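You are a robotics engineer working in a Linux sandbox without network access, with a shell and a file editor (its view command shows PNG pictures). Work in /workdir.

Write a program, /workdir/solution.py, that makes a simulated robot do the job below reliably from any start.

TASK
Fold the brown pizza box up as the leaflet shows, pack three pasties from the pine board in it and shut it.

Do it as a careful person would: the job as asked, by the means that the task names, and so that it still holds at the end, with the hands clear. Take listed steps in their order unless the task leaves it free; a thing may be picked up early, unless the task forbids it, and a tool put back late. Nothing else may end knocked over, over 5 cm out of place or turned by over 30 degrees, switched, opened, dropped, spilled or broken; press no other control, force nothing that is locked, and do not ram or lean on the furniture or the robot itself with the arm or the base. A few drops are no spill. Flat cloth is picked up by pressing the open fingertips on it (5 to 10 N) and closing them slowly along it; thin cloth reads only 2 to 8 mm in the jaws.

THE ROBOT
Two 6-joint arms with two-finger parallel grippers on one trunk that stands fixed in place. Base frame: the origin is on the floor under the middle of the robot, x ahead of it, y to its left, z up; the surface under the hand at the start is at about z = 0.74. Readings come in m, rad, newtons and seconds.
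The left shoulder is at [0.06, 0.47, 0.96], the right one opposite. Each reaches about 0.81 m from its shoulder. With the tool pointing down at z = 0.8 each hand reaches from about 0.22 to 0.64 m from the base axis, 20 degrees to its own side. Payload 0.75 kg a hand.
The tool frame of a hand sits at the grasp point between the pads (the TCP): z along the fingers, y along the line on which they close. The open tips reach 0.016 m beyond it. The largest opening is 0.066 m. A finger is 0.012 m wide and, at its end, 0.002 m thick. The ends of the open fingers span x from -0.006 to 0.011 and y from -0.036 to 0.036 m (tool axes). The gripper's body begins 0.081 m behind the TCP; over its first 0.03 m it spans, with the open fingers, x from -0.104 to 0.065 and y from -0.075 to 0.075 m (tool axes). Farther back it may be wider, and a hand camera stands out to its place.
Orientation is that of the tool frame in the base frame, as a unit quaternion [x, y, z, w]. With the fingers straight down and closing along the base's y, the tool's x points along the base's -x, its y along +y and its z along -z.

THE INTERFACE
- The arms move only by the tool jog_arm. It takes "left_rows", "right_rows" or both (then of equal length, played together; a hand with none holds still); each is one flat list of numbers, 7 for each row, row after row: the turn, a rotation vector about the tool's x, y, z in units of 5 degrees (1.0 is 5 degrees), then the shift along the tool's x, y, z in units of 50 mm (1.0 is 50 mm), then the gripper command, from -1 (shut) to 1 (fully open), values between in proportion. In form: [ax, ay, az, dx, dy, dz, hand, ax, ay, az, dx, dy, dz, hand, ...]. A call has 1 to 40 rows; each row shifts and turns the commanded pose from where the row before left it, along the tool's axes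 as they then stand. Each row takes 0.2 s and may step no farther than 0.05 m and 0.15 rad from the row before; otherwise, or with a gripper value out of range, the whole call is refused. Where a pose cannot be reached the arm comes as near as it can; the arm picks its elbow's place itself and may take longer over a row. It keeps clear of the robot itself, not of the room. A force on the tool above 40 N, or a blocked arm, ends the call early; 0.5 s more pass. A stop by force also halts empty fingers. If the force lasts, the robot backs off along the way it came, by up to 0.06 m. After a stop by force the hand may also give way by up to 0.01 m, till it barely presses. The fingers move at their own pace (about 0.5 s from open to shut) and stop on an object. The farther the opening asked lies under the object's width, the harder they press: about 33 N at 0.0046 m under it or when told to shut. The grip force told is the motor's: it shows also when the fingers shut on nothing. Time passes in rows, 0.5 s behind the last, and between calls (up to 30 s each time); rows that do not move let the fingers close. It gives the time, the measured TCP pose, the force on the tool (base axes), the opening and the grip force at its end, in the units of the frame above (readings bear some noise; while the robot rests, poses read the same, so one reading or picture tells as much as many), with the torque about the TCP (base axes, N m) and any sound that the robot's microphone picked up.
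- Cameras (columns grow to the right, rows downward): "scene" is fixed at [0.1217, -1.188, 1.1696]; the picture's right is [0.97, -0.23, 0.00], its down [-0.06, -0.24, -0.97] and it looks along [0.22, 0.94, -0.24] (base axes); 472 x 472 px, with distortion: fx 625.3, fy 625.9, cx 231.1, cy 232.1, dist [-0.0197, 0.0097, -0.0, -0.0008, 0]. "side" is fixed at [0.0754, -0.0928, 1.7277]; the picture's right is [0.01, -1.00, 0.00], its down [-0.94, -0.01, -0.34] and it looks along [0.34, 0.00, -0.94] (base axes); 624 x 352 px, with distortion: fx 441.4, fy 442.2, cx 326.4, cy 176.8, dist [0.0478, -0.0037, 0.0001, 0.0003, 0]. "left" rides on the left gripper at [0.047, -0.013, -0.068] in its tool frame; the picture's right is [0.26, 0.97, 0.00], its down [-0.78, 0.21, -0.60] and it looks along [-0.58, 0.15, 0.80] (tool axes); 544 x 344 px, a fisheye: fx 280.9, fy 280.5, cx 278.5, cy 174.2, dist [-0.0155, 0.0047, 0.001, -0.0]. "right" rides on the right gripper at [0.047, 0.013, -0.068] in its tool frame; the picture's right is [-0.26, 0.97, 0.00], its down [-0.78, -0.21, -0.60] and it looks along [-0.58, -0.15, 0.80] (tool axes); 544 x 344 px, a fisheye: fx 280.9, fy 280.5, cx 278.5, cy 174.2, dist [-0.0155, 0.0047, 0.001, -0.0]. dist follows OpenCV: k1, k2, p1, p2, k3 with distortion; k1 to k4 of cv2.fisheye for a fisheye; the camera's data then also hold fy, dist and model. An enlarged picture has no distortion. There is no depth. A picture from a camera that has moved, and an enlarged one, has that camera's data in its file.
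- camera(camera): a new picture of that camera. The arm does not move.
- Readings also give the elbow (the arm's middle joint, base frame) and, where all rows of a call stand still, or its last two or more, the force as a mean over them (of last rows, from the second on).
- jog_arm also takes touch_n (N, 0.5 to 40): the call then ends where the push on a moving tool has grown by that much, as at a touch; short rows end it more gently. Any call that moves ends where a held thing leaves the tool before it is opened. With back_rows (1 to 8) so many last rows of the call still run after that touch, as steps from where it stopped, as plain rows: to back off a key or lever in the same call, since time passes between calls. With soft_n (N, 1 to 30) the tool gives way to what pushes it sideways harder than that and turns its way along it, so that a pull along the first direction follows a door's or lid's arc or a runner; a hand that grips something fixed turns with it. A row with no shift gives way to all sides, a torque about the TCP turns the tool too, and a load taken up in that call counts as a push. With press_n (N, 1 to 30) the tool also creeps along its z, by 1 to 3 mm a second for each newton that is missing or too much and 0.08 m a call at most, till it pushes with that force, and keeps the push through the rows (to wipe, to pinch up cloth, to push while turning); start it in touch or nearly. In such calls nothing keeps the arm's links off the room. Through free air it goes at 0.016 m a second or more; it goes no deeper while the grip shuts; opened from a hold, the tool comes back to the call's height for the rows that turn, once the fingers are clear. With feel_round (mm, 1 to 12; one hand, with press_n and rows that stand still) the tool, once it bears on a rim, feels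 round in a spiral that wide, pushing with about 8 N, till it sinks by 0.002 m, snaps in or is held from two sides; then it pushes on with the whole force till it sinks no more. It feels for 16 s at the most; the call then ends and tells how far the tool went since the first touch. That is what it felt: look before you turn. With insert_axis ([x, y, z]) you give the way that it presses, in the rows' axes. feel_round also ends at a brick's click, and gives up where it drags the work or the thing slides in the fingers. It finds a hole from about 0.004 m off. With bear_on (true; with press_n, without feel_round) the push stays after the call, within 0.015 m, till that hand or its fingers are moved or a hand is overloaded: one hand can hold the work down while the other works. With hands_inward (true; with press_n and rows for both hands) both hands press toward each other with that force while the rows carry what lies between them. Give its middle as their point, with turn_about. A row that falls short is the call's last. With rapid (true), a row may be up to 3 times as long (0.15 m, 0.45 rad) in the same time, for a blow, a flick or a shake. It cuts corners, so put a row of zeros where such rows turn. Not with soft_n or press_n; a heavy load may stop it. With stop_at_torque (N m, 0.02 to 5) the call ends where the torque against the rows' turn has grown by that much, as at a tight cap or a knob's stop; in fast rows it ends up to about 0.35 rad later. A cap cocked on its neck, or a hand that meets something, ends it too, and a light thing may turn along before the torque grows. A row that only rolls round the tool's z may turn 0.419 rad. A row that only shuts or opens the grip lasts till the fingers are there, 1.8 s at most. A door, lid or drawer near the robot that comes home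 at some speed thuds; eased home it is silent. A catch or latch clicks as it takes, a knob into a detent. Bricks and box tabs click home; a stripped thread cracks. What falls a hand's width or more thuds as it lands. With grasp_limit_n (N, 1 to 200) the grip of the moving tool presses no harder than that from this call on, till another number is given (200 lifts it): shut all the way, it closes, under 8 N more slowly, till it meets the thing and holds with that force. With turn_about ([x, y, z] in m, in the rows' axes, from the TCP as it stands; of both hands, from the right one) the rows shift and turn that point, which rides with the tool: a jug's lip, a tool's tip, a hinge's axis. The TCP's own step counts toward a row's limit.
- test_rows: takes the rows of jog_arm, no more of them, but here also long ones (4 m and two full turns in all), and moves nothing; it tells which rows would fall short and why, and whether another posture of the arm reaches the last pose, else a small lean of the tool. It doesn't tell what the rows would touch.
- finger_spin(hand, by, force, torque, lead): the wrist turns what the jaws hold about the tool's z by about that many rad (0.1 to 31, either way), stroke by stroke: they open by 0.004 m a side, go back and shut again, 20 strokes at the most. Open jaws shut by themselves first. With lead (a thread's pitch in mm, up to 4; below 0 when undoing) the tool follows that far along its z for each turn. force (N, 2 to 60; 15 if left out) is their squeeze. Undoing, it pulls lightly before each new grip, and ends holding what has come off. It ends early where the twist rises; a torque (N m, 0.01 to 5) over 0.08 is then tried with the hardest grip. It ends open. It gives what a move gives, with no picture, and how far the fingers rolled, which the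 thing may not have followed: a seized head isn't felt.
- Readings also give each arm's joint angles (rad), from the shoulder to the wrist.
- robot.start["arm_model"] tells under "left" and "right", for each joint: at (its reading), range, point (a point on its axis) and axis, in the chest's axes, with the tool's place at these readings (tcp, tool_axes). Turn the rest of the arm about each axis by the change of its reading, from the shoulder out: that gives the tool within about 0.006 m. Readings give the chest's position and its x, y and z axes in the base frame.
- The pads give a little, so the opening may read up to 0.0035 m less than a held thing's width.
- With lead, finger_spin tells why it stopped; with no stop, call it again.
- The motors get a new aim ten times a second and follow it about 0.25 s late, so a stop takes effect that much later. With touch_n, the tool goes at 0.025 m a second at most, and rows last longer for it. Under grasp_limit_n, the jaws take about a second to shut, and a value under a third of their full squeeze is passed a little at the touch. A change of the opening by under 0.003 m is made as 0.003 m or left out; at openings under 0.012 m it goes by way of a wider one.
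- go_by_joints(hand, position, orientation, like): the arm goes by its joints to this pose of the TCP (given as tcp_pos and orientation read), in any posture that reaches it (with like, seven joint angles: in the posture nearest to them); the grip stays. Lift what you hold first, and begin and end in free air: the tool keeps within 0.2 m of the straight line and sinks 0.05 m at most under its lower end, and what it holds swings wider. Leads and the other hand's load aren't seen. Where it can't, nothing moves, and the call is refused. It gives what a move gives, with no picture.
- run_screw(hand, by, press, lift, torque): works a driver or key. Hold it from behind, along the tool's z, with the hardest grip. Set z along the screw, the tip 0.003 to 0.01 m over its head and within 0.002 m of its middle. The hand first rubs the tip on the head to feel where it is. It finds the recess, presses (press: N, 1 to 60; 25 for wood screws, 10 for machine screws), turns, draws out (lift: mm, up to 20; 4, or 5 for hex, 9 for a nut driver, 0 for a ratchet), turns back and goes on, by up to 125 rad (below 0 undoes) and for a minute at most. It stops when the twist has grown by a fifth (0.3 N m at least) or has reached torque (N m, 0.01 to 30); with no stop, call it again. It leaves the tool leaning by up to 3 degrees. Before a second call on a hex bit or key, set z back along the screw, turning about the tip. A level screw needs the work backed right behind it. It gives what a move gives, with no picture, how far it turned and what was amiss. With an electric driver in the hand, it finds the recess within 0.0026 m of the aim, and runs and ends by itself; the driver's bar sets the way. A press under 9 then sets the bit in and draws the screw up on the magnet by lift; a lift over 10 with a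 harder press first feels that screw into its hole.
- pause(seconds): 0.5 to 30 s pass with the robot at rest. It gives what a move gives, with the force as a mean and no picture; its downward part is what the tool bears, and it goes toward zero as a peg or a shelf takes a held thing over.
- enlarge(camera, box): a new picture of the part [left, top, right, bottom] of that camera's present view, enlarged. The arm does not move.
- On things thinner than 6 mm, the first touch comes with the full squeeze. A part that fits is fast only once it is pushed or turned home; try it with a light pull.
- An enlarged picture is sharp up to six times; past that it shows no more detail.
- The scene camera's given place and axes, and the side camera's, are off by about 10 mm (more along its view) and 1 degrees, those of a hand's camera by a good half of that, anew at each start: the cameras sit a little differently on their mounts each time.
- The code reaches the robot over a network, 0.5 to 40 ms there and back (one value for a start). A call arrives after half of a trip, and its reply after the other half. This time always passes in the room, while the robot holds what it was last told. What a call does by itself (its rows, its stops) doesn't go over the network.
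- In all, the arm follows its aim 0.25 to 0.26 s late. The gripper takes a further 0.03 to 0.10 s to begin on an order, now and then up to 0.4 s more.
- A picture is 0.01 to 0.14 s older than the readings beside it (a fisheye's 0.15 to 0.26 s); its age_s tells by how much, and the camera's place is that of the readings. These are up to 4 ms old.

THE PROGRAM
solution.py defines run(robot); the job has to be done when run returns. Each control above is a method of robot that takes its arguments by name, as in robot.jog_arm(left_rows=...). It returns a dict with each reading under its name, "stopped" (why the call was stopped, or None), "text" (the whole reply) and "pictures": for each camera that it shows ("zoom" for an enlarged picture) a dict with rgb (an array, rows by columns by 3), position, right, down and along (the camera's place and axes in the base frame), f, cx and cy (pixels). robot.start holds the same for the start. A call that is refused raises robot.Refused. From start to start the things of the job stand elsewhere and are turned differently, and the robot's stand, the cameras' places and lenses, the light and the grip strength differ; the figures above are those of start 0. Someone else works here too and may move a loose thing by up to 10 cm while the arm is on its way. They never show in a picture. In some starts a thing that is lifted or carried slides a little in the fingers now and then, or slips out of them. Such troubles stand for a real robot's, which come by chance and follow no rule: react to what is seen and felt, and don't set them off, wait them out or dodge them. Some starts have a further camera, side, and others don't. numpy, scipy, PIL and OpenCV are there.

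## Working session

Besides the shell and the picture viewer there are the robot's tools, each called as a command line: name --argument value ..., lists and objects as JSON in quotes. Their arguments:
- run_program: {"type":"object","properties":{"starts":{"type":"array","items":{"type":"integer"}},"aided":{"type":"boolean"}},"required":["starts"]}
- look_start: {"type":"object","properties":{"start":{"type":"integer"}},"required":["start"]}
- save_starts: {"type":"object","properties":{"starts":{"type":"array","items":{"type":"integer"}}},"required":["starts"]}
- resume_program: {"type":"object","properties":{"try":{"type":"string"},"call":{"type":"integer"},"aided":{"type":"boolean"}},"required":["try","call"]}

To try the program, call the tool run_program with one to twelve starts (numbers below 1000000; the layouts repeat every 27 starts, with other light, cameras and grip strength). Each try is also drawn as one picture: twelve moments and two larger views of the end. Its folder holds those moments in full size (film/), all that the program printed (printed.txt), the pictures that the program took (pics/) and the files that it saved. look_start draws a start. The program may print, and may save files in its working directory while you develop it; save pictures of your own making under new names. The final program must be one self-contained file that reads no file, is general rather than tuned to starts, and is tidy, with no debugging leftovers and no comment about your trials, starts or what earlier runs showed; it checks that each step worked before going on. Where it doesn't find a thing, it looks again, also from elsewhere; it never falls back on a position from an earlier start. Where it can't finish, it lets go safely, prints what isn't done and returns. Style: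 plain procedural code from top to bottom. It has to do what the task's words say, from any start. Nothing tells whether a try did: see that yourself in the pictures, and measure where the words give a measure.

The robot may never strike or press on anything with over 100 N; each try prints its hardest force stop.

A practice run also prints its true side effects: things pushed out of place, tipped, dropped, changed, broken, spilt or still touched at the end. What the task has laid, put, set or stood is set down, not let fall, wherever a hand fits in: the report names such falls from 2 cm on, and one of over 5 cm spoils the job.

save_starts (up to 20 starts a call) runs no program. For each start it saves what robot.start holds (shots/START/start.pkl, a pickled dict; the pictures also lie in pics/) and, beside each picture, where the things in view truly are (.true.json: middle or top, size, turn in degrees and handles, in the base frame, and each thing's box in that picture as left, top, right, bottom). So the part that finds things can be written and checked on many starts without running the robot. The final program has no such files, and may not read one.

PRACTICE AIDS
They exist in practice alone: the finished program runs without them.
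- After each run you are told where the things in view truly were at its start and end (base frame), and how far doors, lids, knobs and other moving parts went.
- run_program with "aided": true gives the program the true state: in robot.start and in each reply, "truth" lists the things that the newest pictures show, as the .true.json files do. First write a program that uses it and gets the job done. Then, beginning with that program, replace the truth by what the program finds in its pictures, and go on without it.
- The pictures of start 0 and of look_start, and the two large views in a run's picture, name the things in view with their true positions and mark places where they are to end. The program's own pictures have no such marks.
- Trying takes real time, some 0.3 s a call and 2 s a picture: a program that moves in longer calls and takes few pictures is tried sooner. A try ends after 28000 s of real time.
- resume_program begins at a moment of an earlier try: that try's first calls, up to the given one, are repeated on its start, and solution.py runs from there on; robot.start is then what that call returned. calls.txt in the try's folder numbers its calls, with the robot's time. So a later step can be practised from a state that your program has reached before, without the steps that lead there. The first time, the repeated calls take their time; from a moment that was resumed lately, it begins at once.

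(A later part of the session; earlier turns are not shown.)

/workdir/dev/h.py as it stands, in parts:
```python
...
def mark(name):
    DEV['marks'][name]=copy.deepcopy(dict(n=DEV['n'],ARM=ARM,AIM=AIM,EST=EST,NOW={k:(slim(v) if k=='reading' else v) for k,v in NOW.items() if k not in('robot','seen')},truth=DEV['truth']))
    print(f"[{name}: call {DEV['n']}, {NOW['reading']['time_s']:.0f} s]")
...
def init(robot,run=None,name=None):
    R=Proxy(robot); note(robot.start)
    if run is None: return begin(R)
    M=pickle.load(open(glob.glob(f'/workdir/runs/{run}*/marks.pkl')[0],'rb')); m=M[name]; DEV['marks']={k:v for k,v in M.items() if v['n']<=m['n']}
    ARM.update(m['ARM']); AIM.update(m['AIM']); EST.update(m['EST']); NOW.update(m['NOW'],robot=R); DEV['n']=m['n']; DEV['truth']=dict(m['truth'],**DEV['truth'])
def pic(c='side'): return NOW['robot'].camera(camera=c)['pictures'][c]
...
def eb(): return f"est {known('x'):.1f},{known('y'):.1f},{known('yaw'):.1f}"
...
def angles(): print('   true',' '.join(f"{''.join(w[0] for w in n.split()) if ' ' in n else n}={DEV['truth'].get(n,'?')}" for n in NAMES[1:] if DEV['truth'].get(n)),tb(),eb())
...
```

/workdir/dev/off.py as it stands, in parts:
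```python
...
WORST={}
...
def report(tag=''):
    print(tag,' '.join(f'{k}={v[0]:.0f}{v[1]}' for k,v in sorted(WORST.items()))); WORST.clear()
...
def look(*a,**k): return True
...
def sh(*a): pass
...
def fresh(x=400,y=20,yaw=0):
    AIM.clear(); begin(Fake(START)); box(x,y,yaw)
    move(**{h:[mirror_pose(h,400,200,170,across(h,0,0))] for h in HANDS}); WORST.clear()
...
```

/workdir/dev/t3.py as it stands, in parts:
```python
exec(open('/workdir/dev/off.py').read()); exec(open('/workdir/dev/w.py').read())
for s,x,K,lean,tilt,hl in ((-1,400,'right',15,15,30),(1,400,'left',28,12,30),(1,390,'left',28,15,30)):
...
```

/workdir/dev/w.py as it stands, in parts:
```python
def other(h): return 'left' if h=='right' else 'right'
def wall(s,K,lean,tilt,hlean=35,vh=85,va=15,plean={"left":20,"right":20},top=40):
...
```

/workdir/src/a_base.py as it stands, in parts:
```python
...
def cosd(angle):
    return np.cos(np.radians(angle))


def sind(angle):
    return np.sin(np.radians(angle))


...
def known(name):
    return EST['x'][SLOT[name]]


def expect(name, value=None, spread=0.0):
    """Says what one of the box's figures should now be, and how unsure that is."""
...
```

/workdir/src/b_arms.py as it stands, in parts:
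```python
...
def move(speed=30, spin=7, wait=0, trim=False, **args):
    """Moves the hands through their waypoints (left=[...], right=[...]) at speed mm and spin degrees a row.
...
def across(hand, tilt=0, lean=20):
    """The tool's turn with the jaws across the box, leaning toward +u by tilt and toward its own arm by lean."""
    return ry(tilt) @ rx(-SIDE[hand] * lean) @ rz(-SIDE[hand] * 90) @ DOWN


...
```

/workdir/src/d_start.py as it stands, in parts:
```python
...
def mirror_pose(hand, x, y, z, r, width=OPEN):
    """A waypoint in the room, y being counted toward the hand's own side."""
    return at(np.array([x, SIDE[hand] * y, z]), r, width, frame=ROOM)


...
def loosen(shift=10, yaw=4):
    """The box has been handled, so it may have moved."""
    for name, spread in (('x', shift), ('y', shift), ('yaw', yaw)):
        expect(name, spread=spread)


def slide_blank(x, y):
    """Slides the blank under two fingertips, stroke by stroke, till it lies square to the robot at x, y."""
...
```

View /workdir/leaf.png

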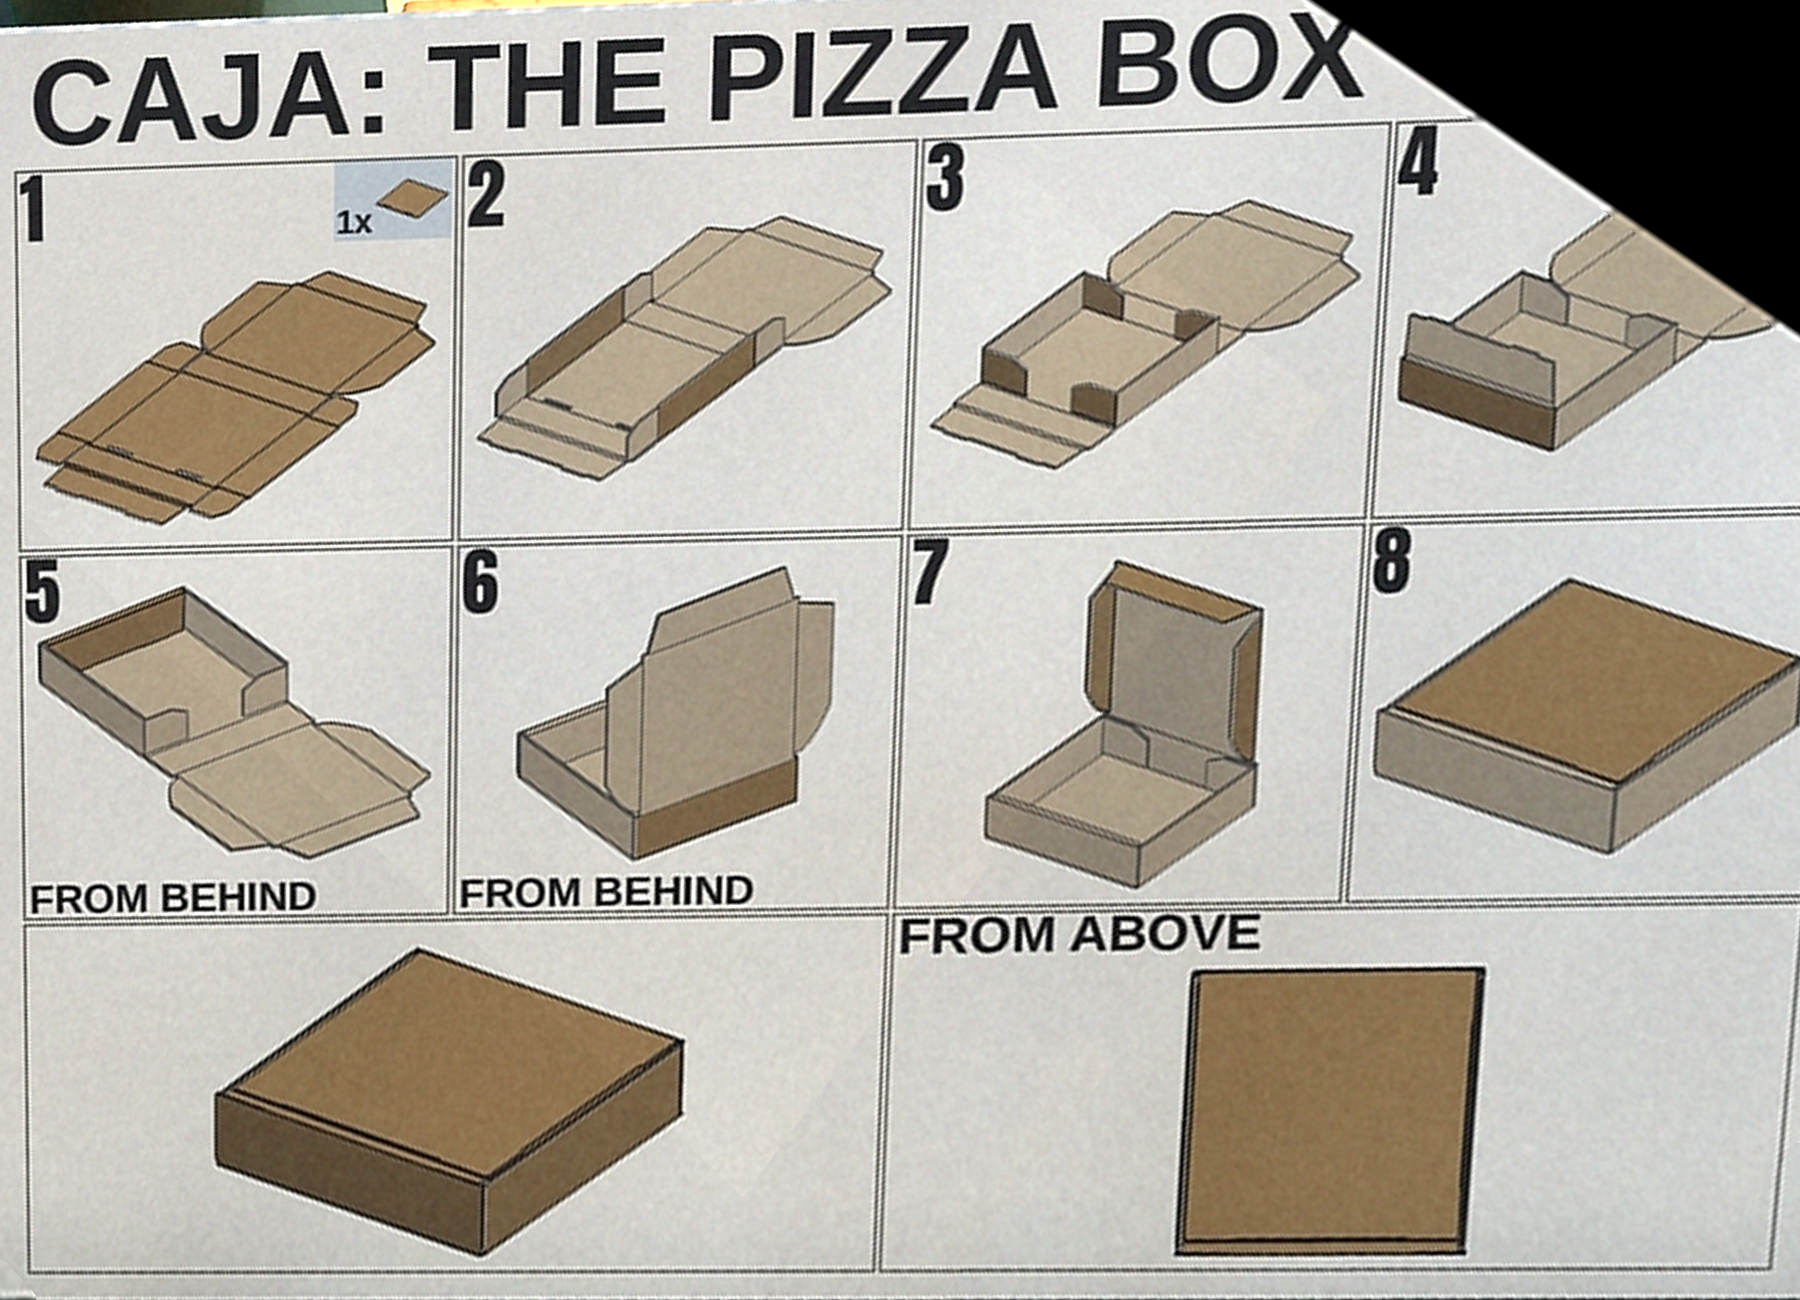

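```bash
cd /workdir; ls runs | tail -5; ls runs/034*/ runs/034*/pics runs/034*/film; cat runs/034*/printed.txt; cat dev/mont.py
```

```text
030_start9
031_start9
032_start9
033_start9
034_start9
runs/034_start9/:
calls.txt
film
film.png
log.pkl
marks.pkl
pics
printed.txt
solution.py

runs/034_start9/film:
00_59s.png
01_64s.png
02_64s.png
03_70s.png
04_76s.png
05_76s.png
06_82s.png
07_82s.png
08_87s.png
09_93s.png
10_93s.png
11_96s.png

runs/034_start9/pics:
060_left.json
060_left.png
092_side.json
092_side.png
48 sq [-139.7, 74.2, 1.7] F[-7, 5, 19] w58 0.2 box 439,21,0
49 lift [-138.4, 74.2, 10.1] F[-5, 5, 18] w57 10.7 box 439,21,0
50 sq2 [-138.1, -74.1, 2.8] F[-3, -2, 17] w56 10.8 box 438,21,0
51 open [-137.9, -74.3, 2.8] F[-4, -3, 14] w56 10.8 box 439,20,0
52 12 [-135.8, -74.5, 13.2] F[-4, -5, 13] w48 23.9 box 439,20,0
53 26 [-131.1, -74.5, 23.2] F[-10, -8, 15] w47 37.5 box 439,20,-1
54 40 [-123.9, -74.4, 31.6] F[-11, -11, 16] w44 50.7 box 440,21,0
55 rest [-146.8, -72.1, 52.2] F[5, 6, -3] w66 21.8 box 441,21,0
[near set: call 56, 80 s]
57 in [-136.2, -85.3, 5.0] F[-3, -5, 1] w66 21.8 box 441,21,0
58 20 [-127.6, -88.7, 7.3] F[-3, 0, -4] w66 23.9 0.0 box 441,21,0
59 30 [-120.8, -88.4, 17.7] F[-5, 0, -4] w66 38.4 0.0 box 441,21,0
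60 45 [-111.7, -88.1, 26.9] F[-4, 0, -7] w66 54.4 0.0 box 441,21,0
61 60 [-100.4, -88.3, 33.2] F[-7, -3, -4] w66 70.8 0.2 box 441,21,0
62 80 [-91.0, -88.1, 35.7] F[-9, -5, 2] w66 86.7 0.2 box 441,21,0
63 100 [-78.0, -89.1, 35.3] F[-10, -3, 2] w66 107.9 0.2 box 441,21,0
64 120 [-69.1, -89.0, 31.4] F[-7, 0, 4] w66 123.7 0.2 box 441,21,0
65 135 [-63.5, -88.8, 27.0] F[-8, -3, 7] w66 135.5 -1.6 box 441,21,0
66 145 [-62.3, -88.7, 23.0] F[-10, -3, 14] w66 141.1 -11.7 box 441,21,0
67 153 [-63.2, -88.2, 19.6] F[-12, -6, 20] w66 145.2 -22.1 box 441,21,0
69 rest [-114.3, -84.5, 90.3] F[2, 1, -4] w66 76.5 -8.1 -8.8 box 441,21,0
[near: call 70, 96 s]
   true lid=-0.1 flap=0.4 near=76.5 nfe=-8.1 nbe=-8.8 nw=0.5 far=0.3 fbe=0.1 fw=0.3 box 441,21,0 est 436.9,20.6,-0.6
import sys,glob,cv2,numpy as np
def mont(files,cols,out='t.png',h=None,gain=1.0):
    ims=[cv2.imread(f) for f in files]
    h=h or max(i.shape[0] for i in ims)
    ims=[cv2.resize(i,(int(i.shape[1]*h/i.shape[0]),h),interpolation=cv2.INTER_AREA if i.shape[0]>h else cv2.INTER_CUBIC) for i in ims]
    for i,f in zip(ims,files):
        i[:]=(255*(i/255.)**(1/gain)).astype(np.uint8); cv2.putText(i,f.split('/')[-1][:-4],(4,16),0,0.5,(0,255,255),1)
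    rows=[np.hstack(ims[i:i+cols]) for i in range(0,len(ims),cols)]
    W=max(r.shape[1] for r in rows)
    cv2.imwrite(out,np.vstack([np.pad(r,((0,0),(0,W-r.shape[1]),(0,0))) for r in rows]))
if __name__=='__main__':
    run=sorted(glob.glob('runs/%s*'%sys.argv[1]))[-1] if sys.argv[1]!='last' else sorted(glob.glob('runs/*'))[-1]
    fs=[f for f in sorted(glob.glob(run+'/pics/*%s.png'%sys.argv[2])) if '/000_' not in f]
    if len(sys.argv)>6: fs=eval('fs[%s]'%sys.argv[6])
    mont(fs,int(sys.argv[3]),h=int(sys.argv[4]) if len(sys.argv)>4 else None,gain=float(sys.argv[5]) if len(sys.argv)>5 else 1.3)
```

```bash
cd /workdir; cat > /tmp/a.py <<'E'
exec(open('dev/off.py').read()); exec(open('dev/w.py').read())
for x in (385,400):
  for K,lean,tilt,hl,pl in (('left',28,13,30,{'left':12,'right':30}),('left',20,10,30,{'left':15,'right':25}),('left',20,15,30,{'left':20,'right':20}),('right',20,10,30,{'left':25,'right':15})):
    fresh(x,20)
    print(x,K,lean,tilt,pl)
    try: wall(1,K,lean,tilt,hl,plean=pl); report('   end')
    except Trouble as e: print(e); WORST.clear()
E
python3 /tmp/a.py
```

```text
385 left 28 13 {'left': 12, 'right': 30}
far set hands=23 l limit=13j1 l q5=19 r limit=14j1 r q5=33 stand=154r table=27lcarr-1
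   end hands=41 l limit=14j1 l q5=52 r limit=24j1 r q5=32 stand=154r table=39rcam
385 left 20 10 {'left': 15, 'right': 25}
far set hands=19 l limit=14j1 l q5=15 r limit=12j1 r q5=33 stand=154r table=26lcarr-1
   end hands=21 l limit=13j1 l q5=53 r limit=24j1 r q5=32 stand=154r table=39rcam
385 left 20 15 {'left': 20, 'right': 20}
far set hands=20 l limit=9j1 l q5=8 r limit=11j1 r q5=33 stand=154r table=24lcarr-1
   end hands=34 l limit=9j1 l q5=60 r limit=24j1 r q5=32 stand=154r table=39rcam
385 right 20 10 {'left': 25, 'right': 15}
far set hands=19 l limit=17j1 l q5=31 r limit=7j1 r q5=20 stand=154l table=26rcarr+1
   end hands=20 l limit=28j1 l q5=30 r limit=7j1 r q5=55 stand=154l table=39lcam
400 left 28 13 {'left': 12, 'right': 30}
far set hands=23 l limit=10j1 l q5=20 r limit=11j1 r q5=35 stand=169r table=27lcarr-1
   end hands=41 l limit=10j1 l q5=54 r limit=23j1 r q5=34 stand=169r table=39rcam
400 left 20 10 {'left': 15, 'right': 25}
far set hands=19 l limit=10j1 l q5=15 r limit=9j1 r q5=35 stand=169r table=26lcarr-1
   end hands=21 l limit=10j1 l q5=55 r limit=23j1 r q5=34 stand=169r table=39rcam
400 left 20 15 {'left': 20, 'right': 20}
far set hands=20 l limit=5j1 l q5=8 r limit=7j1 r q5=35 stand=169r table=24lcarr-1
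   end hands=34 l limit=5j1 l q5=62 r limit=23j1 r q5=34 stand=169r table=39rcam
400 right 20 10 {'left': 25, 'right': 15}
far set hands=19 l limit=15j1 l q5=33 r limit=2j1 r q5=20 stand=169l table=26rcarr+1
   end hands=20 l limit=27j1 l q5=32 r limit=2j1 r q5=58 stand=169l table=39lcam
```

```bash
cd /workdir; cat > solution.py <<'E'
exec(open('/workdir/dev/h.py').read()); exec(open('/workdir/dev/w.py').read())
@guarded
def run(robot):
    init(robot,'034','near')
    expect('near',76,10); expect('near front ear',-8,10); expect('near back ear',-8,10); loosen(4,2)
    move(**{h:[mirror_pose(h,410,170+SIDE[h]*20,130,across(h,0,5))] for h in HANDS},wait=2,trim=True)
    for h in HANDS: print(look(h),NOW['seen'][1:],[round(known(n),1) for n in ('near','near front ear','near back ear')],eb())
    slide_blank(395,20); angles(); mark('slid3')
    wall(1,'left',28,13,30,plean={'left':12,'right':30}); mark('far'); pic(); angles()
E
```

```text
(no output)
```

resume_program --try "034_start9" --call 70 --aided true

```text
start 9: the program ran to its end; ended at 145 s after 35 calls; force stops 0; side effects: none; picture: runs/035_start9/film.png
truly, at the start (base frame, m): brown pizza box middle [0.42, -0.002, 0.741], turned -29.0 degrees; pasty middle [0.419, -0.313, 0.764], turned -91.0 degrees; brown pizza box inside top [0.421, 0.0, 0.743], turned -29.0 degrees; pasty middle [0.499, -0.307, 0.764], turned -83.0 degrees; pasty middle [0.339, -0.319, 0.764], turned -80.0 degrees; brown pizza box left front ear middle [0.259, -0.053, 0.741], turned to -0.0 degrees (shut 90.0, open 0.0); brown pizza box left side middle [0.319, 0.054, 0.741], turned to 0.0 degrees (shut 90.0, open 0.0); brown pizza box front wall middle [0.361, -0.107, 0.741], turned to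 -0.0 degrees (shut 90.0, open 0.0); brown pizza box wall top middle [0.348, -0.131, 0.741], turned to -0.0 degrees (shut 90.0, open 0.0); brown pizza box inner wall middle [0.335, -0.155, 0.741], turned to 0.0 degrees (shut 90.0, open 0.0); brown pizza box left back ear middle [0.378, 0.159, 0.741], turned to 0.0 degrees (shut 90.0, open 0.0); brown pizza box back wall middle [0.479, 0.104, 0.741], turned to -0.0 degrees (shut 90.0, open 0.0); brown pizza box right front ear middle [0.461, -0.165, 0.741], turned to -0.0 degrees (shut 90.0, open 0.0); brown pizza box right side middle [0.521, -0.058, 0.741], turned to 0.0 degrees (shut 90.0, open 0.0); pine board middle [0.419, -0.313, 0.746], turned -86.0 degrees; brown pizza box right back ear middle [0.579, 0.047, 0.741], turned to 0.0 degrees (shut 90.0, open 0.0)
truly, at the end (base frame, m): brown pizza box middle [0.383, 0.018, 0.741], turned 4.0 degrees; pasty middle [0.419, -0.313, 0.764], turned -91.0 degrees; brown pizza box inside top [0.383, 0.019, 0.743], turned 4.0 degrees; pasty middle [0.499, -0.307, 0.764], turned -83.0 degrees; pasty middle [0.339, -0.319, 0.764], turned -80.0 degrees; brown pizza box right back ear middle [0.471, 0.145, 0.765], turned to -0.1 degrees (shut 90.0, open 0.0); brown pizza box right side middle [0.481, 0.025, 0.765], turned to 74.5 degrees (shut 90.0, open 0.0); brown pizza box left side middle [0.286, 0.01, 0.765], turned to 75.9 degrees (shut 90.0, open 0.0); brown pizza box front wall middle [0.392, -0.103, 0.742], turned to 0.0 degrees (shut 90.0, open 0.0); brown pizza box back wall middle [0.374, 0.138, 0.742], turned to 0.0 degrees (shut 90.0, open 0.0); brown pizza box right front ear middle [0.49, -0.097, 0.765], turned to -0.1 degrees (shut 90.0, open 0.0);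 brown pizza box wall top middle [0.395, -0.13, 0.742], turned to 0.0 degrees (shut 90.0, open 0.0); brown pizza box left front ear middle [0.292, -0.112, 0.764], turned to -8.0 degrees (shut 90.0, open 0.0); brown pizza box inner wall middle [0.397, -0.157, 0.742], turned to 0.0 degrees (shut 90.0, open 0.0); brown pizza box left back ear middle [0.273, 0.129, 0.764], turned to -8.7 degrees (shut 90.0, open 0.0); brown pizza box right lid wing middle [0.47, 0.265, 0.742], turned to 0.4 degrees (shut 90.0, open 0.0)
truly, parts that move: brown pizza box left front ear turns from 90 (shut) to 0 (open) degrees: -0 at the start, -22.1 to 0.2 on the way, -8 at the end; brown pizza box left side turns from 90 (shut) to 0 (open) degrees: 0 at the start, 0 to 145.2 on the way, 75.9 at the end; brown pizza box front wall turns from 90 (shut) to 0 (open) degrees: -0 at the start, -0 to 0.1 on the way, 0 at the end; brown pizza box wall top turns from 90 (shut) to 0 (open) degrees: -0 at the start, -0 to -0 on the way, 0 at the end; brown pizza box inner wall turns from 90 (shut) to 0 (open) degrees: 0 at the start, 0 to 0 on the way, 0 at the end; brown pizza box left back ear turns from 90 (shut) to 0 (open) degrees: 0 at the start, -22.2 to 0.4 on the way, -8.7 at the end; brown pizza box back wall turns from 90 (shut) to 0 (open) degrees: -0 at the start, -0 to 0.3 on the way, 0 at the end; brown pizza box right front ear turns from 90 (shut) to 0 (open) degrees: -0 at the start, -10.3 to -0 on the way, -0.1 at the end
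True (196, 4) [np.float64(77.9), np.float64(-9.1), np.float64(-9.5)] est 438.6,20.2,0.3
True (246, 6) [np.float64(78.2), np.float64(-8.6), np.float64(-9.6)] est 439.2,19.8,0.4
   true flap=0.4 near=76.1 nfe=-8.1 nbe=-8.8 nw=0.5 far=0.3 fbe=0.2 fw=0.4 box 395,21,0 est 393.3,19.8,-0.2
[slid3: call 79, 107 s]
82 sq [138.4, -74.3, 0.7] F[10, 8, 10] w58 0.4 box 395,21,0
83 lift [136.4, -74.6, 9.6] F[8, 7, 10] w58 10.8 box 394,20,-1
84 sq2 [138.0, 72.9, 3.8] F[10, -9, 10] w59 11.0 box 394,20,-1
85 open [137.4, 73.0, 3.7] F[6, -6, 10] w59 10.9 box 393,21,-1
86 12 [128.3, 76.7, 13.4] F[4, -3, 5] w46 19.4 box 389,20,1
87 26 [119.0, 79.2, 23.1] F[9, -7, 7] w45 32.2 box 385,19,3
88 40 [110.9, 79.5, 32.1] F[6, -4, 8] w44 45.1 box 384,19,4
89 rest [148.7, 74.4, 50.3] F[-7, 6, 1] w66 18.8 box 383,17,4
[far set: call 90, 128 s]
91 in [135.9, 84.0, 5.2] F[11, -5, -4] w66 18.8 box 383,17,4
92 20 [119.1, 69.4, 9.6] F[10, -6, -4] w66 18.8 0.0 box 383,17,4
93 30 [115.1, 69.0, 17.8] F[11, -4, -5] w66 29.2 0.0 box 383,17,4
94 45 [107.3, 68.3, 28.6] F[14, -7, -7] w66 45.6 0.0 box 383,17,4
95 60 [96.5, 67.6, 36.9] F[13, -8, -5] w66 61.6 0.0 box 383,17,4
96 80 [85.6, 70.1, 39.8] F[12, -7, -4] w66 75.6 0.0 box 383,18,4
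97 100 [71.7, 70.6, 40.6] F[12, -7, 0] w66 94.9 0.0 box 383,18,4
98 120 [57.0, 70.7, 35.4] F[6, -4, 1] w66 119.7 0.0 box 383,18,4
99 135 [49.9, 71.0, 29.2] F[9, -6, 2] w66 134.6 -0.5 box 383,18,4
100 145 [49.0, 71.1, 28.4] F[9, -6, 7] w66 136.5 -3.2 box 383,18,4
101 153 [48.4, 71.2, 25.7] F[5, -5, 17] w66 140.4 -10.3 box 383,18,4
103 rest [114.9, 82.7, 93.6] F[1, -2, -4] w66 74.5 -0.1 -0.1 box 383,18,4
[far: call 104, 145 s]
   true lid=-0.2 flap=0.4 near=75.9 nfe=-8.0 nbe=-8.7 nw=0.5 far=74.5 ffe=-0.1 fbe=-0.1 fw=0.4 box 383,18,4 est 393.3,19.8,-0.2
```

```bash
cd /workdir; cat >> dev/w.py <<'E'

def ear(s,e,tilt=0,lean=15,hlean=25):
    side='far' if s>0 else 'near'; name=side+(' back ear' if e>0 else ' front ear')
    K='left' if e>0 else 'right'; Hh=other(K); f=-s*SIDE[K]; R=across(K,tilt,lean)
    u0=91.5+22*cosd(known(side))/sind(known(side))
    def fing(b,z=22,r=37,F=0):
        u=u0-r*sind(b)
        return at(np.array([s*u,e*(93.2+r*cosd(b)),z]),R,np.clip(u0+20-u,20,OPEN),f,force=F*np.array([-s*cosd(b),-e*sind(b),0]))
    def hold(z,F=0): return at(np.array([0,-e*30,z+5*sind(hlean)]),across(Hh,0,hlean),0,force=(0,0,-F),rows=2 if F else 1)
    move(**{K:[fing(-42,85,50),fing(-42,65,50)],Hh:[hold(85),hold(20)]},wait=1,trim=True)
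    move(**{K:[fing(-42,22,50)],Hh:[hold(2),hold(2,12)]},speed=12); sh('down',K,f,name,side)
    for bs in ((-20,0,20),(40,60),(80,100),(120,140)):
        move(**{K:[fing(b,F=1.5) for b in bs]},speed=7); sh(bs[-1],K,f,name,side)
    sq=lambda w,z=22,d=0: at(np.array([s*(u0-d),e*63,z]),R,w)
    move(**{K:[sq(36,d=4),sq(20,d=4)]},speed=7,grasp_limit_n=8); sh('sq',K,f,name,side)
    move(**{K:[sq(0,d=3)]},wait=4); sh('sq',K,f,name,side)
    move(**{K:[sq(50,d=10),fing(120),fing(100),fing(80),fing(80,85)]},speed=12,grasp_limit_n=200); sh('rest',K,f,name,side)
    move(**{Hh:[hold(2),hold(85)]})
E
cat > /tmp/a.py <<'E'
exec(open('dev/off.py').read()); exec(open('dev/w.py').read())
for x in (390,410,430):
  for s,tilt in ((1,0),(1,-12),(-1,0),(-1,10)):
   for e in (1,-1):
    fresh(x,20); expect('near',76); expect('far',76)
    try: ear(s,e,tilt); report(f'{x} {s} {e} {tilt}')
    except Trouble as ee: print(x,s,e,tilt,ee); WORST.clear()
E
python3 /tmp/a.py
```

```text
390 1 1 0 hands=39 l limit=19j1 l q5=51 r limit=24j1 r q5=37 stand=169r table=46rcam
390 1 -1 0 hands=39 l limit=28j1 l q5=34 r limit=13j1 r q5=54 stand=169l table=46lcam
390 1 1 -12 hands=5 l limit=25j1 l q5=34 r limit=24j1 r q5=37 stand=169r table=46rcam
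390 1 -1 -12 hands=5 l limit=28j1 l q5=34 r limit=20j1 r q5=37 stand=169l table=46lcam
390 -1 1 0 hands=39 l limit=39j1 l q5=23 r limit=24j1 r q5=37 stand=35l table=46rcam
390 -1 -1 0 hands=39 l limit=28j1 l q5=34 r limit=35j1 r q5=26 stand=35r table=46lcam
390 -1 1 10 hands=11 l limit=36j1 l q5=35 r limit=24j1 r q5=37 stand=49l table=46rcam
390 -1 -1 10 hands=11 l limit=28j1 l q5=34 r limit=31j1 r q5=37 stand=49r table=46lcam
410 1 1 0 hands=39 l limit=15j1 l q5=54 r limit=21j1 r q5=39 stand=189r table=46rcam
410 1 -1 0 hands=39 l limit=26j1 l q5=36 r limit=9j1 r q5=57 stand=189l table=46lcam
410 1 1 -12 hands=5 l limit=22j1 l q5=37 r limit=21j1 r q5=39 stand=189r table=46rcam
410 1 -1 -12 hands=5 l limit=26j1 l q5=36 r limit=17j1 r q5=40 stand=189l table=46lcam
410 -1 1 0 hands=39 l limit=38j1 l q5=25 r limit=21j1 r q5=39 stand=53l table=46rcam
410 -1 -1 0 hands=39 l limit=26j1 l q5=36 r limit=33j1 r q5=28 stand=53r table=46lcam
410 -1 1 10 hands=11 l limit=34j1 l q5=37 r limit=21j1 r q5=39 stand=69l table=46rcam
410 -1 -1 10 hands=11 l limit=26j1 l q5=36 r limit=30j1 r q5=39 stand=69r table=46lcam
430 1 1 0 hands=39 l limit=10j1 l q5=57 r limit=19j1 r q5=42 stand=209r table=46rcam
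430 1 -1 0 hands=39 l limit=24j1 l q5=39 r limit=3j1 r q5=61 stand=209l table=46lcam
430 1 1 -12 hands=5 l limit=19j1 l q5=39 r limit=19j1 r q5=42 stand=209r table=46rcam
430 1 -1 -12 hands=5 l limit=24j1 l q5=39 r limit=13j1 r q5=43 stand=209l table=46lcam
430 -1 1 0 hands=39 l limit=36j1 l q5=27 r limit=19j1 r q5=42 stand=72l table=46rcam
430 -1 -1 0 hands=39 l limit=24j1 l q5=39 r limit=31j1 r q5=29 stand=72r table=46lcam
430 -1 1 10 hands=11 l limit=32j1 l q5=39 r limit=19j1 r q5=42 stand=89l table=46rcam
430 -1 -1 10 hands=11 l limit=24j1 l q5=39 r limit=28j1 r q5=41 stand=89r table=46lcam
```

```bash
cd /workdir; cat >> dev/w.py <<'E'
def relook(*names,y=170,z=130,x=0):
    move(**{h:[mirror_pose(h,known('x')+x,y+SIDE[h]*known('y'),z,across(h,0,5))] for h in HANDS},wait=2,trim=True)
    for h in HANDS: ok=look(h); print('   look',ok,NOW['seen'][1:],[round(float(known(n))) for n in names],eb())
E
cat > solution.py <<'E'
exec(open('/workdir/dev/h.py').read()); exec(open('/workdir/dev/w.py').read())
@guarded
def run(robot):
    init(robot,'035','far')
    E=[n for n in NAMES if 'ear' in n.split()]
    expect('far',76,10); expect('far front ear',-5,10); expect('far back ear',-5,10); loosen(10,4)
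    relook('near','far',*E)
    ear(1,-1); expect('far front ear',80,15); ear(1,1); expect('far back ear',80,15); loosen(4,2); relook('near','far',*E); angles(); mark('far ears')
    ear(-1,-1); expect('near front ear',80,15); ear(-1,1); expect('near back ear',80,15); loosen(4,2); relook('near','far',*E); angles(); mark('ears'); pic()
E
```

```text
(no output)
```

resume_program --try "035_start9" --call 104 --aided true

```text
start 9: the program ran to its end; ended at 197 s after 31 calls; force stops 1, the hardest at 40 N; side effects: oven box is still touched; oven box left front ear is still touched; picture: runs/036_start9/film.png
truly, at the start (base frame, m): brown pizza box middle [0.42, -0.002, 0.741], turned -29.0 degrees; pasty middle [0.419, -0.313, 0.764], turned -91.0 degrees; brown pizza box inside top [0.421, 0.0, 0.743], turned -29.0 degrees; pasty middle [0.499, -0.307, 0.764], turned -83.0 degrees; pasty middle [0.339, -0.319, 0.764], turned -80.0 degrees; brown pizza box left front ear middle [0.259, -0.053, 0.741], turned to -0.0 degrees (shut 90.0, open 0.0); brown pizza box left side middle [0.319, 0.054, 0.741], turned to 0.0 degrees (shut 90.0, open 0.0); brown pizza box front wall middle [0.361, -0.107, 0.741], turned to -0.0 degrees (shut 90.0, open 0.0); brown pizza box wall top middle [0.348, -0.131, 0.741], turned to -0.0 degrees (shut 90.0, open 0.0); brown pizza box inner wall middle [0.335, -0.155, 0.741], turned to 0.0 degrees (shut 90.0, open 0.0); brown pizza box left back ear middle [0.378, 0.159, 0.741], turned to 0.0 degrees (shut 90.0, open 0.0); brown pizza box back wall middle [0.479, 0.104, 0.741], turned to -0.0 degrees (shut 90.0, open 0.0); brown pizza box right front ear middle [0.461, -0.165, 0.741], turned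 to -0.0 degrees (shut 90.0, open 0.0); brown pizza box right side middle [0.521, -0.058, 0.741], turned to 0.0 degrees (shut 90.0, open 0.0); pine board middle [0.419, -0.313, 0.746], turned -86.0 degrees; brown pizza box right back ear middle [0.579, 0.047, 0.741], turned to 0.0 degrees (shut 90.0, open 0.0)
truly, at the end (base frame, m): brown pizza box middle [0.4, 0.032, 0.745], turned 3.0 degrees; pasty middle [0.419, -0.313, 0.764], turned -91.0 degrees; brown pizza box inside top [0.4, 0.034, 0.747], turned 3.0 degrees; pasty middle [0.499, -0.307, 0.764], turned -83.0 degrees; pasty middle [0.339, -0.319, 0.764], turned -80.0 degrees; brown pizza box left front ear middle [0.336, -0.091, 0.766], turned to 22.7 degrees (shut 90.0, open 0.0); brown pizza box left side middle [0.32, 0.029, 0.767], turned to 117.2 degrees (shut 90.0, open 0.0); brown pizza box back wall middle [0.394, 0.153, 0.741], turned to 2.3 degrees (shut 90.0, open 0.0); brown pizza box right back ear middle [0.468, 0.129, 0.772], turned to 92.5 degrees (shut 90.0, open 0.0); brown pizza box right side middle [0.498, 0.038, 0.768], turned to 72.9 degrees (shut 90.0, open 0.0); brown pizza box front wall middle [0.406, -0.088, 0.745], turned to -11.0 degrees (shut 90.0, open 0.0); brown pizza box wall top middle [0.408, -0.115, 0.742], turned to 5.9 degrees (shut 90.0, open 0.0); brown pizza box inner wall middle [0.409, -0.142, 0.741], turned to 2.9 degrees (shut 90.0, open 0.0); brown pizza box left back ear middle [0.31, 0.148, 0.764], turned to -8.7 degrees (shut 90.0, open 0.0); brown pizza box right front ear middle [0.503, -0.084, 0.773], turned to 3.0 degrees (shut 90.0, open 0.0); brown pizza box lid middle [0.388, 0.268, 0.742], turned to -0.1 degrees (shut 90.0, open 0.0)
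truly, parts that move: brown pizza box left front ear turns from 90 (shut) to 0 (open) degrees: -0 at the start, -8.1 to 22.7 on the way, 22.7 at the end; brown pizza box left side turns from 90 (shut) to 0 (open) degrees: 0 at the start, 0 to 117.2 on the way, 117.2 at the end; brown pizza box front wall turns from 90 (shut) to 0 (open) degrees: -0 at the start, -11 to 0.6 on the way, -11 at the end; brown pizza box wall top turns from 90 (shut) to 0 (open) degrees: -0 at the start, -0.2 to 5.9 on the way, 5.9 at the end; brown pizza box inner wall turns from 90 (shut) to 0 (open) degrees: 0 at the start, 0 to 3.1 on the way, 2.9 at the end; brown pizza box left back ear turns from 90 (shut) to 0 (open) degrees: 0 at the start, -8.8 to 0 on the way, -8.7 at the end; brown pizza box back wall turns from 90 (shut) to 0 (open) degrees: -0 at the start, -0 to 2.3 on the way, 2.3 at the end; brown pizza box right front ear turns from 90 (shut) to 0 (open) degrees: -0 at the start, -10.3 to 16.6 on the way, 3 at the end
, -9, -9, -1, -1] est 380.9,16.3,4.4
   look True (193, 6) [78, 75, -9, -9, -1, -1] est 381.0,16.5,4.4
109 down [131.8, -130.5, 23.4] F[0, 0, 2] w20 -0.1 74.5 box 383,18,4
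110 20 [88.3, -127.3, 23.3] F[12, 6, -4] w31 16.5 97.4 box 383,17,4
111 60 [80.4, -127.1, 24.1] F[-4, -11, 2] w51 16.6 106.4 box 383,17,4 tilt1 z2
112 100 [86.8, -110.6, 27.5] F[-3, -13, 4] w56 16.4 103.1 box 383,17,4 tilt1 z1
113 140 [102.8, -98.1, 27.6] F[-7, -17, 7] w44 8.3 90.4 box 384,18,5
114 sq [110.9, -96.5, 27.4] F[5, -7, -1] w21 9.4 83.1 box 385,19,6
115 sq [101.2, -68.3, 25.2] F[-6, -8, 3] w0 5.1 100.4 box 386,20,6
116 rest [63.6, -101.0, 85.2] F[3, 2, -4] w56 3.0 74.5 box 379,16,2
119 down [130.0, 130.9, 22.5] F[1, 0, 3] w20 -0.1 74.5 box 379,15,2
120 20 [83.6, 128.4, 21.5] F[10, -4, -3] w32 28.4 94.2 box 379,15,2
121 60 [57.5, 105.5, 22.7] F[-5, 5, 3] w52 80.4 91.3 box 378,16,3
122 100 [57.9, 84.3, 23.9] F[-5, 6, 3] w57 111.1 81.4 box 378,16,3
123 140 [74.9, 65.6, 22.5] F[-7, 6, 2] w44 147.6 69.8 box 378,16,3
124 sq [81.0, 63.5, 20.1] F[-1, 2, 0] w19 161.1 75.4 box 378,16,3
125 sq [86.5, 62.1, 21.1] F[-2, 2, 2] w8 172.0 82.8 box 379,16,3
126 rest [59.6, 99.0, 82.8] F[1, 0, -5] w57 92.6 72.9 box 379,16,3
   look True (166, 7) [78, 75, -9, -9, 90, 79] est 377.4,15.6,2.6
   look True (192, 20) [78, 75, -9, -9, 90, 81] est 377.3,15.1,2.6
   true front=0.6 rim=-0.2 inner=0.8 flap=0.4 near=75.8 nfe=-8.0 nbe=-8.7 nw=0.5 far=72.9 ffe=3.0 fbe=92.6 fw=0.3 box 379,16,3 est 377.3,15.1,2.6
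[far ears: call 130, 187 s]
132 down [-131.3, -131.0, 21.1] F[0, 0, 3] w20 -8.0 75.8 box 379,15,3
133 20 [-84.9, -128.8, 21.7] F[-8, -8, 8] w32 21.0 98.8 box 379,15,3
134 60 [-63.8, -124.2, 21.2] F[-13, -23, 18] w50 22.5 116.5 box 386,20,4 tilt2 z4
  !! 135 stopped in row 4 (right hand): the force on the tool passed its limit at 40 N (the readings are from after the stop); the commanded pose is now the measured one
Traceback (most recent call last):
  File "<string>", line 51, in run
  File "solution.py", line 9, in run
    ear(-1,-1); expect('near front ear',80,15); ear(-1,1); expect('near back ear',80,15); loosen(4,2); relook('near','far',*E); angles(); mark('ears'); pic()
    ~~~^^^^^^^
  File "<string>", line 43, in ear
  File "/workdir/src/b_arms.py", line 155, in move
    raise Trouble(short)
<run_path>.Trouble: stopped in row 4 (right hand): the force on the tool passed its limit at 40 N (the readings are from after the stop); the commanded pose is now the measured one

[error: call 135, 196 s]
```

```bash
cd /workdir; sed -i 's/def hold(z,F=0): return at(np.array(\[0,-e\*30,/def hold(z,F=0): return at(np.array([s*76,-e*45,/' dev/w.py
cat > /tmp/a.py <<'E'
exec(open('dev/off.py').read()); exec(open('dev/w.py').read())
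for x in (380,400):
  for s,tilt in ((1,0),(-1,0)):
   for e in (1,-1):
    fresh(x,20); expect('near',76); expect('far',76)
    try: ear(s,e,tilt); report(f'{x} {s} {e} {tilt}')
    except Trouble as ee: print(x,s,e,tilt,ee); WORST.clear()
E
python3 /tmp/a.py
```

```text
380 1 1 0 hands=1 l limit=21j1 l q5=49 r limit=17j1 r q5=45 stand=221r table=46rcam
380 1 -1 0 hands=1 l limit=22j1 l q5=42 r limit=15j1 r q5=52 stand=222l table=46lcam
380 -1 1 0 hands=1 l limit=40j1 l q5=22 r limit=33j1 r q5=25 stand=27l table=46rcam
380 -1 -1 0 hands=1 l limit=37j1 l q5=23 r limit=36j1 r q5=25 stand=27r table=46lcam
400 1 1 0 hands=1 l limit=17j1 l q5=52 r limit=14j1 r q5=49 stand=224r table=46rcam
400 1 -1 0 hands=1 l limit=19j1 l q5=45 r limit=11j1 r q5=55 stand=224l table=46lcam
400 -1 1 0 hands=1 l limit=38j1 l q5=24 r limit=31j1 r q5=27 stand=44l table=46rcam
400 -1 -1 0 hands=1 l limit=35j1 l q5=25 r limit=34j1 r q5=27 stand=44r table=46lcam
```

```bash
cd /workdir; sed -i 's/\[s\*76,-e\*45,/[s*74,-e*55,/; s/def ear(s,e,tilt=0,lean=15,hlean=25)/def ear(s,e,tilt=0,lean=18,hlean=33)/' dev/w.py; python3 /tmp/a.py; sed -i 's/^    relook(.near.,.far.,\*E)$/    relook(*E[:1]); slide_blank(400,20); mark("slid4")/' solution.py; cat solution.py
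```

```text
380 1 1 0 hands=24 l limit=21j1 l q5=47 r limit=20j1 r q5=39 stand=221r table=34rcam
380 1 -1 0 hands=24 l limit=24j1 l q5=38 r limit=17j1 r q5=50 stand=221l table=34lcam
380 -1 1 0 hands=24 l limit=41j1 l q5=20 r limit=34j1 r q5=21 stand=26l table=34rcam
380 -1 -1 0 hands=24 l limit=37j1 l q5=22 r limit=36j1 r q5=22 stand=26r table=34lcam
400 1 1 0 hands=24 l limit=18j1 l q5=50 r limit=17j1 r q5=42 stand=223r table=34rcam
400 1 -1 0 hands=24 l limit=21j1 l q5=41 r limit=13j1 r q5=53 stand=223l table=34lcam
400 -1 1 0 hands=24 l limit=39j1 l q5=21 r limit=33j1 r q5=23 stand=43l table=34rcam
400 -1 -1 0 hands=24 l limit=36j1 l q5=24 r limit=35j1 r q5=24 stand=43r table=34lcam
exec(open('/workdir/dev/h.py').read()); exec(open('/workdir/dev/w.py').read())
@guarded
def run(robot):
    init(robot,'035','far')
    E=[n for n in NAMES if 'ear' in n.split()]
    expect('far',76,10); expect('far front ear',-5,10); expect('far back ear',-5,10); loosen(10,4)
    relook(*E[:1]); slide_blank(400,20); mark("slid4")
    ear(1,-1); expect('far front ear',80,15); ear(1,1); expect('far back ear',80,15); loosen(4,2); relook('near','far',*E); angles(); mark('far ears')
    ear(-1,-1); expect('near front ear',80,15); ear(-1,1); expect('near back ear',80,15); loosen(4,2); relook('near','far',*E); angles(); mark('ears'); pic()
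```

resume_program --try "035_start9" --call 104 --aided true

```text
start 9: the program ran to its end; ended at 244 s after 62 calls; force stops 0; side effects: none; picture: runs/037_start9/film.png
truly, at the start (base frame, m): brown pizza box middle [0.42, -0.002, 0.741], turned -29.0 degrees; pasty middle [0.419, -0.313, 0.764], turned -91.0 degrees; brown pizza box inside top [0.421, 0.0, 0.743], turned -29.0 degrees; pasty middle [0.499, -0.307, 0.764], turned -83.0 degrees; pasty middle [0.339, -0.319, 0.764], turned -80.0 degrees; brown pizza box left front ear middle [0.259, -0.053, 0.741], turned to -0.0 degrees (shut 90.0, open 0.0); brown pizza box left side middle [0.319, 0.054, 0.741], turned to 0.0 degrees (shut 90.0, open 0.0); brown pizza box front wall middle [0.361, -0.107, 0.741], turned to -0.0 degrees (shut 90.0, open 0.0); brown pizza box wall top middle [0.348, -0.131, 0.741], turned to -0.0 degrees (shut 90.0, open 0.0); brown pizza box inner wall middle [0.335, -0.155, 0.741], turned to 0.0 degrees (shut 90.0, open 0.0); brown pizza box left back ear middle [0.378, 0.159, 0.741], turned to 0.0 degrees (shut 90.0, open 0.0); brown pizza box back wall middle [0.479, 0.104, 0.741], turned to -0.0 degrees (shut 90.0, open 0.0); brown pizza box right front ear middle [0.461, -0.165, 0.741], turned to -0.0 degrees (shut 90.0, open 0.0); brown pizza box right side middle [0.521, -0.058, 0.741], turned to 0.0 degrees (shut 90.0, open 0.0); pine board middle [0.419, -0.313, 0.746], turned -86.0 degrees; brown pizza box right back ear middle [0.579, 0.047, 0.741], turned to 0.0 degrees (shut 90.0, open 0.0)
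truly, at the end (base frame, m): brown pizza box middle [0.431, -0.025, 0.742], turned -16.0 degrees; pasty middle [0.419, -0.313, 0.764], turned -91.0 degrees; brown pizza box inside top [0.431, -0.024, 0.743], turned -16.0 degrees; pasty middle [0.499, -0.307, 0.764], turned -83.0 degrees; pasty middle [0.339, -0.319, 0.764], turned -80.0 degrees; brown pizza box right front ear middle [0.472, -0.135, 0.772], turned to 87.0 degrees (shut 90.0, open 0.0); brown pizza box left back ear middle [0.371, 0.116, 0.765], turned to 1.8 degrees (shut 90.0, open 0.0); brown pizza box left front ear middle [0.34, -0.096, 0.772], turned to 91.7 degrees (shut 90.0, open 0.0); brown pizza box front wall middle [0.398, -0.142, 0.742], turned to 0.9 degrees (shut 90.0, open 0.0); brown pizza box wall top middle [0.391, -0.168, 0.742], turned to 0.0 degrees (shut 90.0, open 0.0); brown pizza box inner wall middle [0.384, -0.194, 0.743], turned to 0.0 degrees (shut 90.0, open 0.0); brown pizza box left lid wing middle [0.394, 0.234, 0.742], turned to 0.4 degrees (shut 90.0, open 0.0); brown pizza box lid middle [0.495, 0.202, 0.741], turned to 0.0 degrees (shut 90.0, open 0.0); brown pizza box back wall middle [0.464, 0.091, 0.742], turned to -0.0 degrees (shut 90.0, open 0.0); brown pizza box right side middle [0.525, -0.052, 0.765], turned to 74.6 degrees (shut 90.0, open 0.0); brown pizza box left side middle [0.338, 0.001, 0.765], turned to 76.8 degrees (shut 90.0, open 0.0)
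truly, parts that move: brown pizza box left front ear turns from 90 (shut) to 0 (open) degrees: -0 at the start, -8 to 172 on the way, 91.7 at the end; brown pizza box left side turns from 90 (shut) to 0 (open) degrees: 0 at the start, 0 to 92 on the way, 76.8 at the end; brown pizza box front wall turns from 90 (shut) to 0 (open) degrees: -0 at the start, -0 to 0.9 on the way, 0.9 at the end; brown pizza box wall top turns from 90 (shut) to 0 (open) degrees: -0 at the start, -0 to -0 on the way, 0 at the end; brown pizza box inner wall turns from 90 (shut) to 0 (open) degrees: 0 at the start, 0 to 0 on the way, 0 at the end; brown pizza box left back ear turns from 90 (shut) to 0 (open) degrees: 0 at the start, -9.2 to 9.1 on the way, 1.8 at the end; brown pizza box back wall turns from 90 (shut) to 0 (open) degrees: -0 at the start, -1.2 to 0.2 on the way, -0 at the end; brown pizza box right front ear turns from 90 (shut) to 0 (open) degrees: -0 at the start, -0.1 to 172 on the way, 87 at the end
 -7, 2] w44 146.0 67.2 box 403,23,0
126 sq [82.6, -65.2, 20.9] F[-1, -1, -4] w20 159.4 76.1 box 403,23,0
127 sq [90.8, -64.5, 23.0] F[1, -1, 6] w9 172.0 78.8 box 403,23,0
128 rest [61.9, -100.9, 83.8] F[1, 1, -4] w56 92.1 72.1 box 403,23,0
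131 down [130.1, 131.2, 22.8] F[0, -1, 2] w20 -1.0 91.5 box 411,21,1
132 20 [79.5, 126.4, 22.5] F[9, -4, -4] w33 11.9 91.9 box 402,11,7
133 60 [61.8, 111.2, 22.7] F[-7, 7, 2] w52 44.2 91.9 box 399,7,10
134 100 [60.1, 88.0, 23.1] F[-7, 5, 1] w55 132.5 91.8 box 399,6,10
135 140 [72.9, 63.9, 23.7] F[-8, 6, 1] w44 171.4 91.9 box 401,9,8
136 sq [79.8, 62.8, 21.2] F[7, -6, -3] w21 171.8 91.9 box 405,13,6
137 sq [88.2, 61.5, 23.7] F[-9, 6, 2] w7 172.0 91.9 box 409,18,3
138 rest [59.7, 99.3, 84.3] F[1, -1, -4] w57 98.1 91.9 box 410,18,3
   look True (173, 4) [78, 75, -9, -9, 88, 80] est 406.3,16.3,2.6
   look True (207, 4) [78, 75, -9, -9, 88, 84] est 406.8,16.1,2.8
   true front=0.3 back=-0.1 lid=0.1 flap=0.4 near=75.8 nfe=-8.0 nbe=-8.7 nw=0.5 far=74.9 ffe=87.0 fbe=98.1 fw=0.3 box 409,17,3 est 406.8,16.1,2.8
[far ears: call 142, 203 s]
144 down [-130.1, -130.0, 22.2] F[2, 0, 3] w20 -8.0 75.8 box 409,17,3
145 20 [-80.0, -127.3, 23.1] F[-4, -4, 3] w33 48.8 78.9 box 410,17,3
146 60 [-61.3, -110.0, 23.0] F[-2, -5, 3] w52 77.9 78.9 box 410,17,3
147 100 [-62.0, -83.6, 22.7] F[-4, -5, 1] w56 115.5 75.5 box 410,17,3
148 140 [-77.1, -61.1, 21.8] F[-3, -5, 2] w44 153.0 70.8 box 410,17,3
149 sq [-81.5, -61.7, 22.0] F[-2, -1, 2] w19 160.6 76.8 box 410,17,3
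150 sq [-88.7, -61.9, 20.6] F[3, 5, 0] w10 172.0 78.9 box 410,17,3
151 rest [-58.5, -98.3, 83.7] F[0, 0, -6] w57 93.5 74.9 box 410,17,3
154 down [-130.5, 132.2, 23.3] F[1, -1, 3] w20 -9.2 83.3 box 408,16,3 tilt1 z2
155 20 [-80.9, 128.2, 23.5] F[-4, 4, 2] w33 9.1 83.6 box 418,6,-4 tilt1 z2
156 60 [-64.3, 110.6, 23.7] F[-4, 4, 3] w52 4.6 83.7 box 427,-6,-10 tilt1 z1
157 100 [-57.5, 91.1, 22.4] F[-3, 8, 3] w55 1.9 84.1 box 431,-14,-13
158 140 [-52.4, 84.4, 21.6] F[-2, 18, 8] w45 1.9 92.0 box 430,-19,-14
159 sq [-56.4, 84.1, 21.1] F[2, 16, 5] w21 1.9 91.9 box 429,-18,-13
160 sq [-65.9, 84.7, 20.8] F[6, 11, 3] w0 1.9 91.9 box 425,-14,-10
161 rest [-60.7, 97.2, 84.7] F[1, -1, -4] w57 1.8 91.9 box 431,-25,-16
   look False (12, 130) [78, 75, 80, 80, 88, 84] est 406.8,16.1,2.8
   look False (18, 182) [78, 75, 80, 80, 88, 84] est 406.8,16.1,2.8
   true front=0.9 flap=0.4 near=76.8 nfe=91.7 nbe=1.8 nw=0.4 far=74.6 ffe=87.0 fbe=97.6 fw=0.3 box 431,-25,-16 est 406.8,16.1,2.8
[ears: call 165, 244 s]
```

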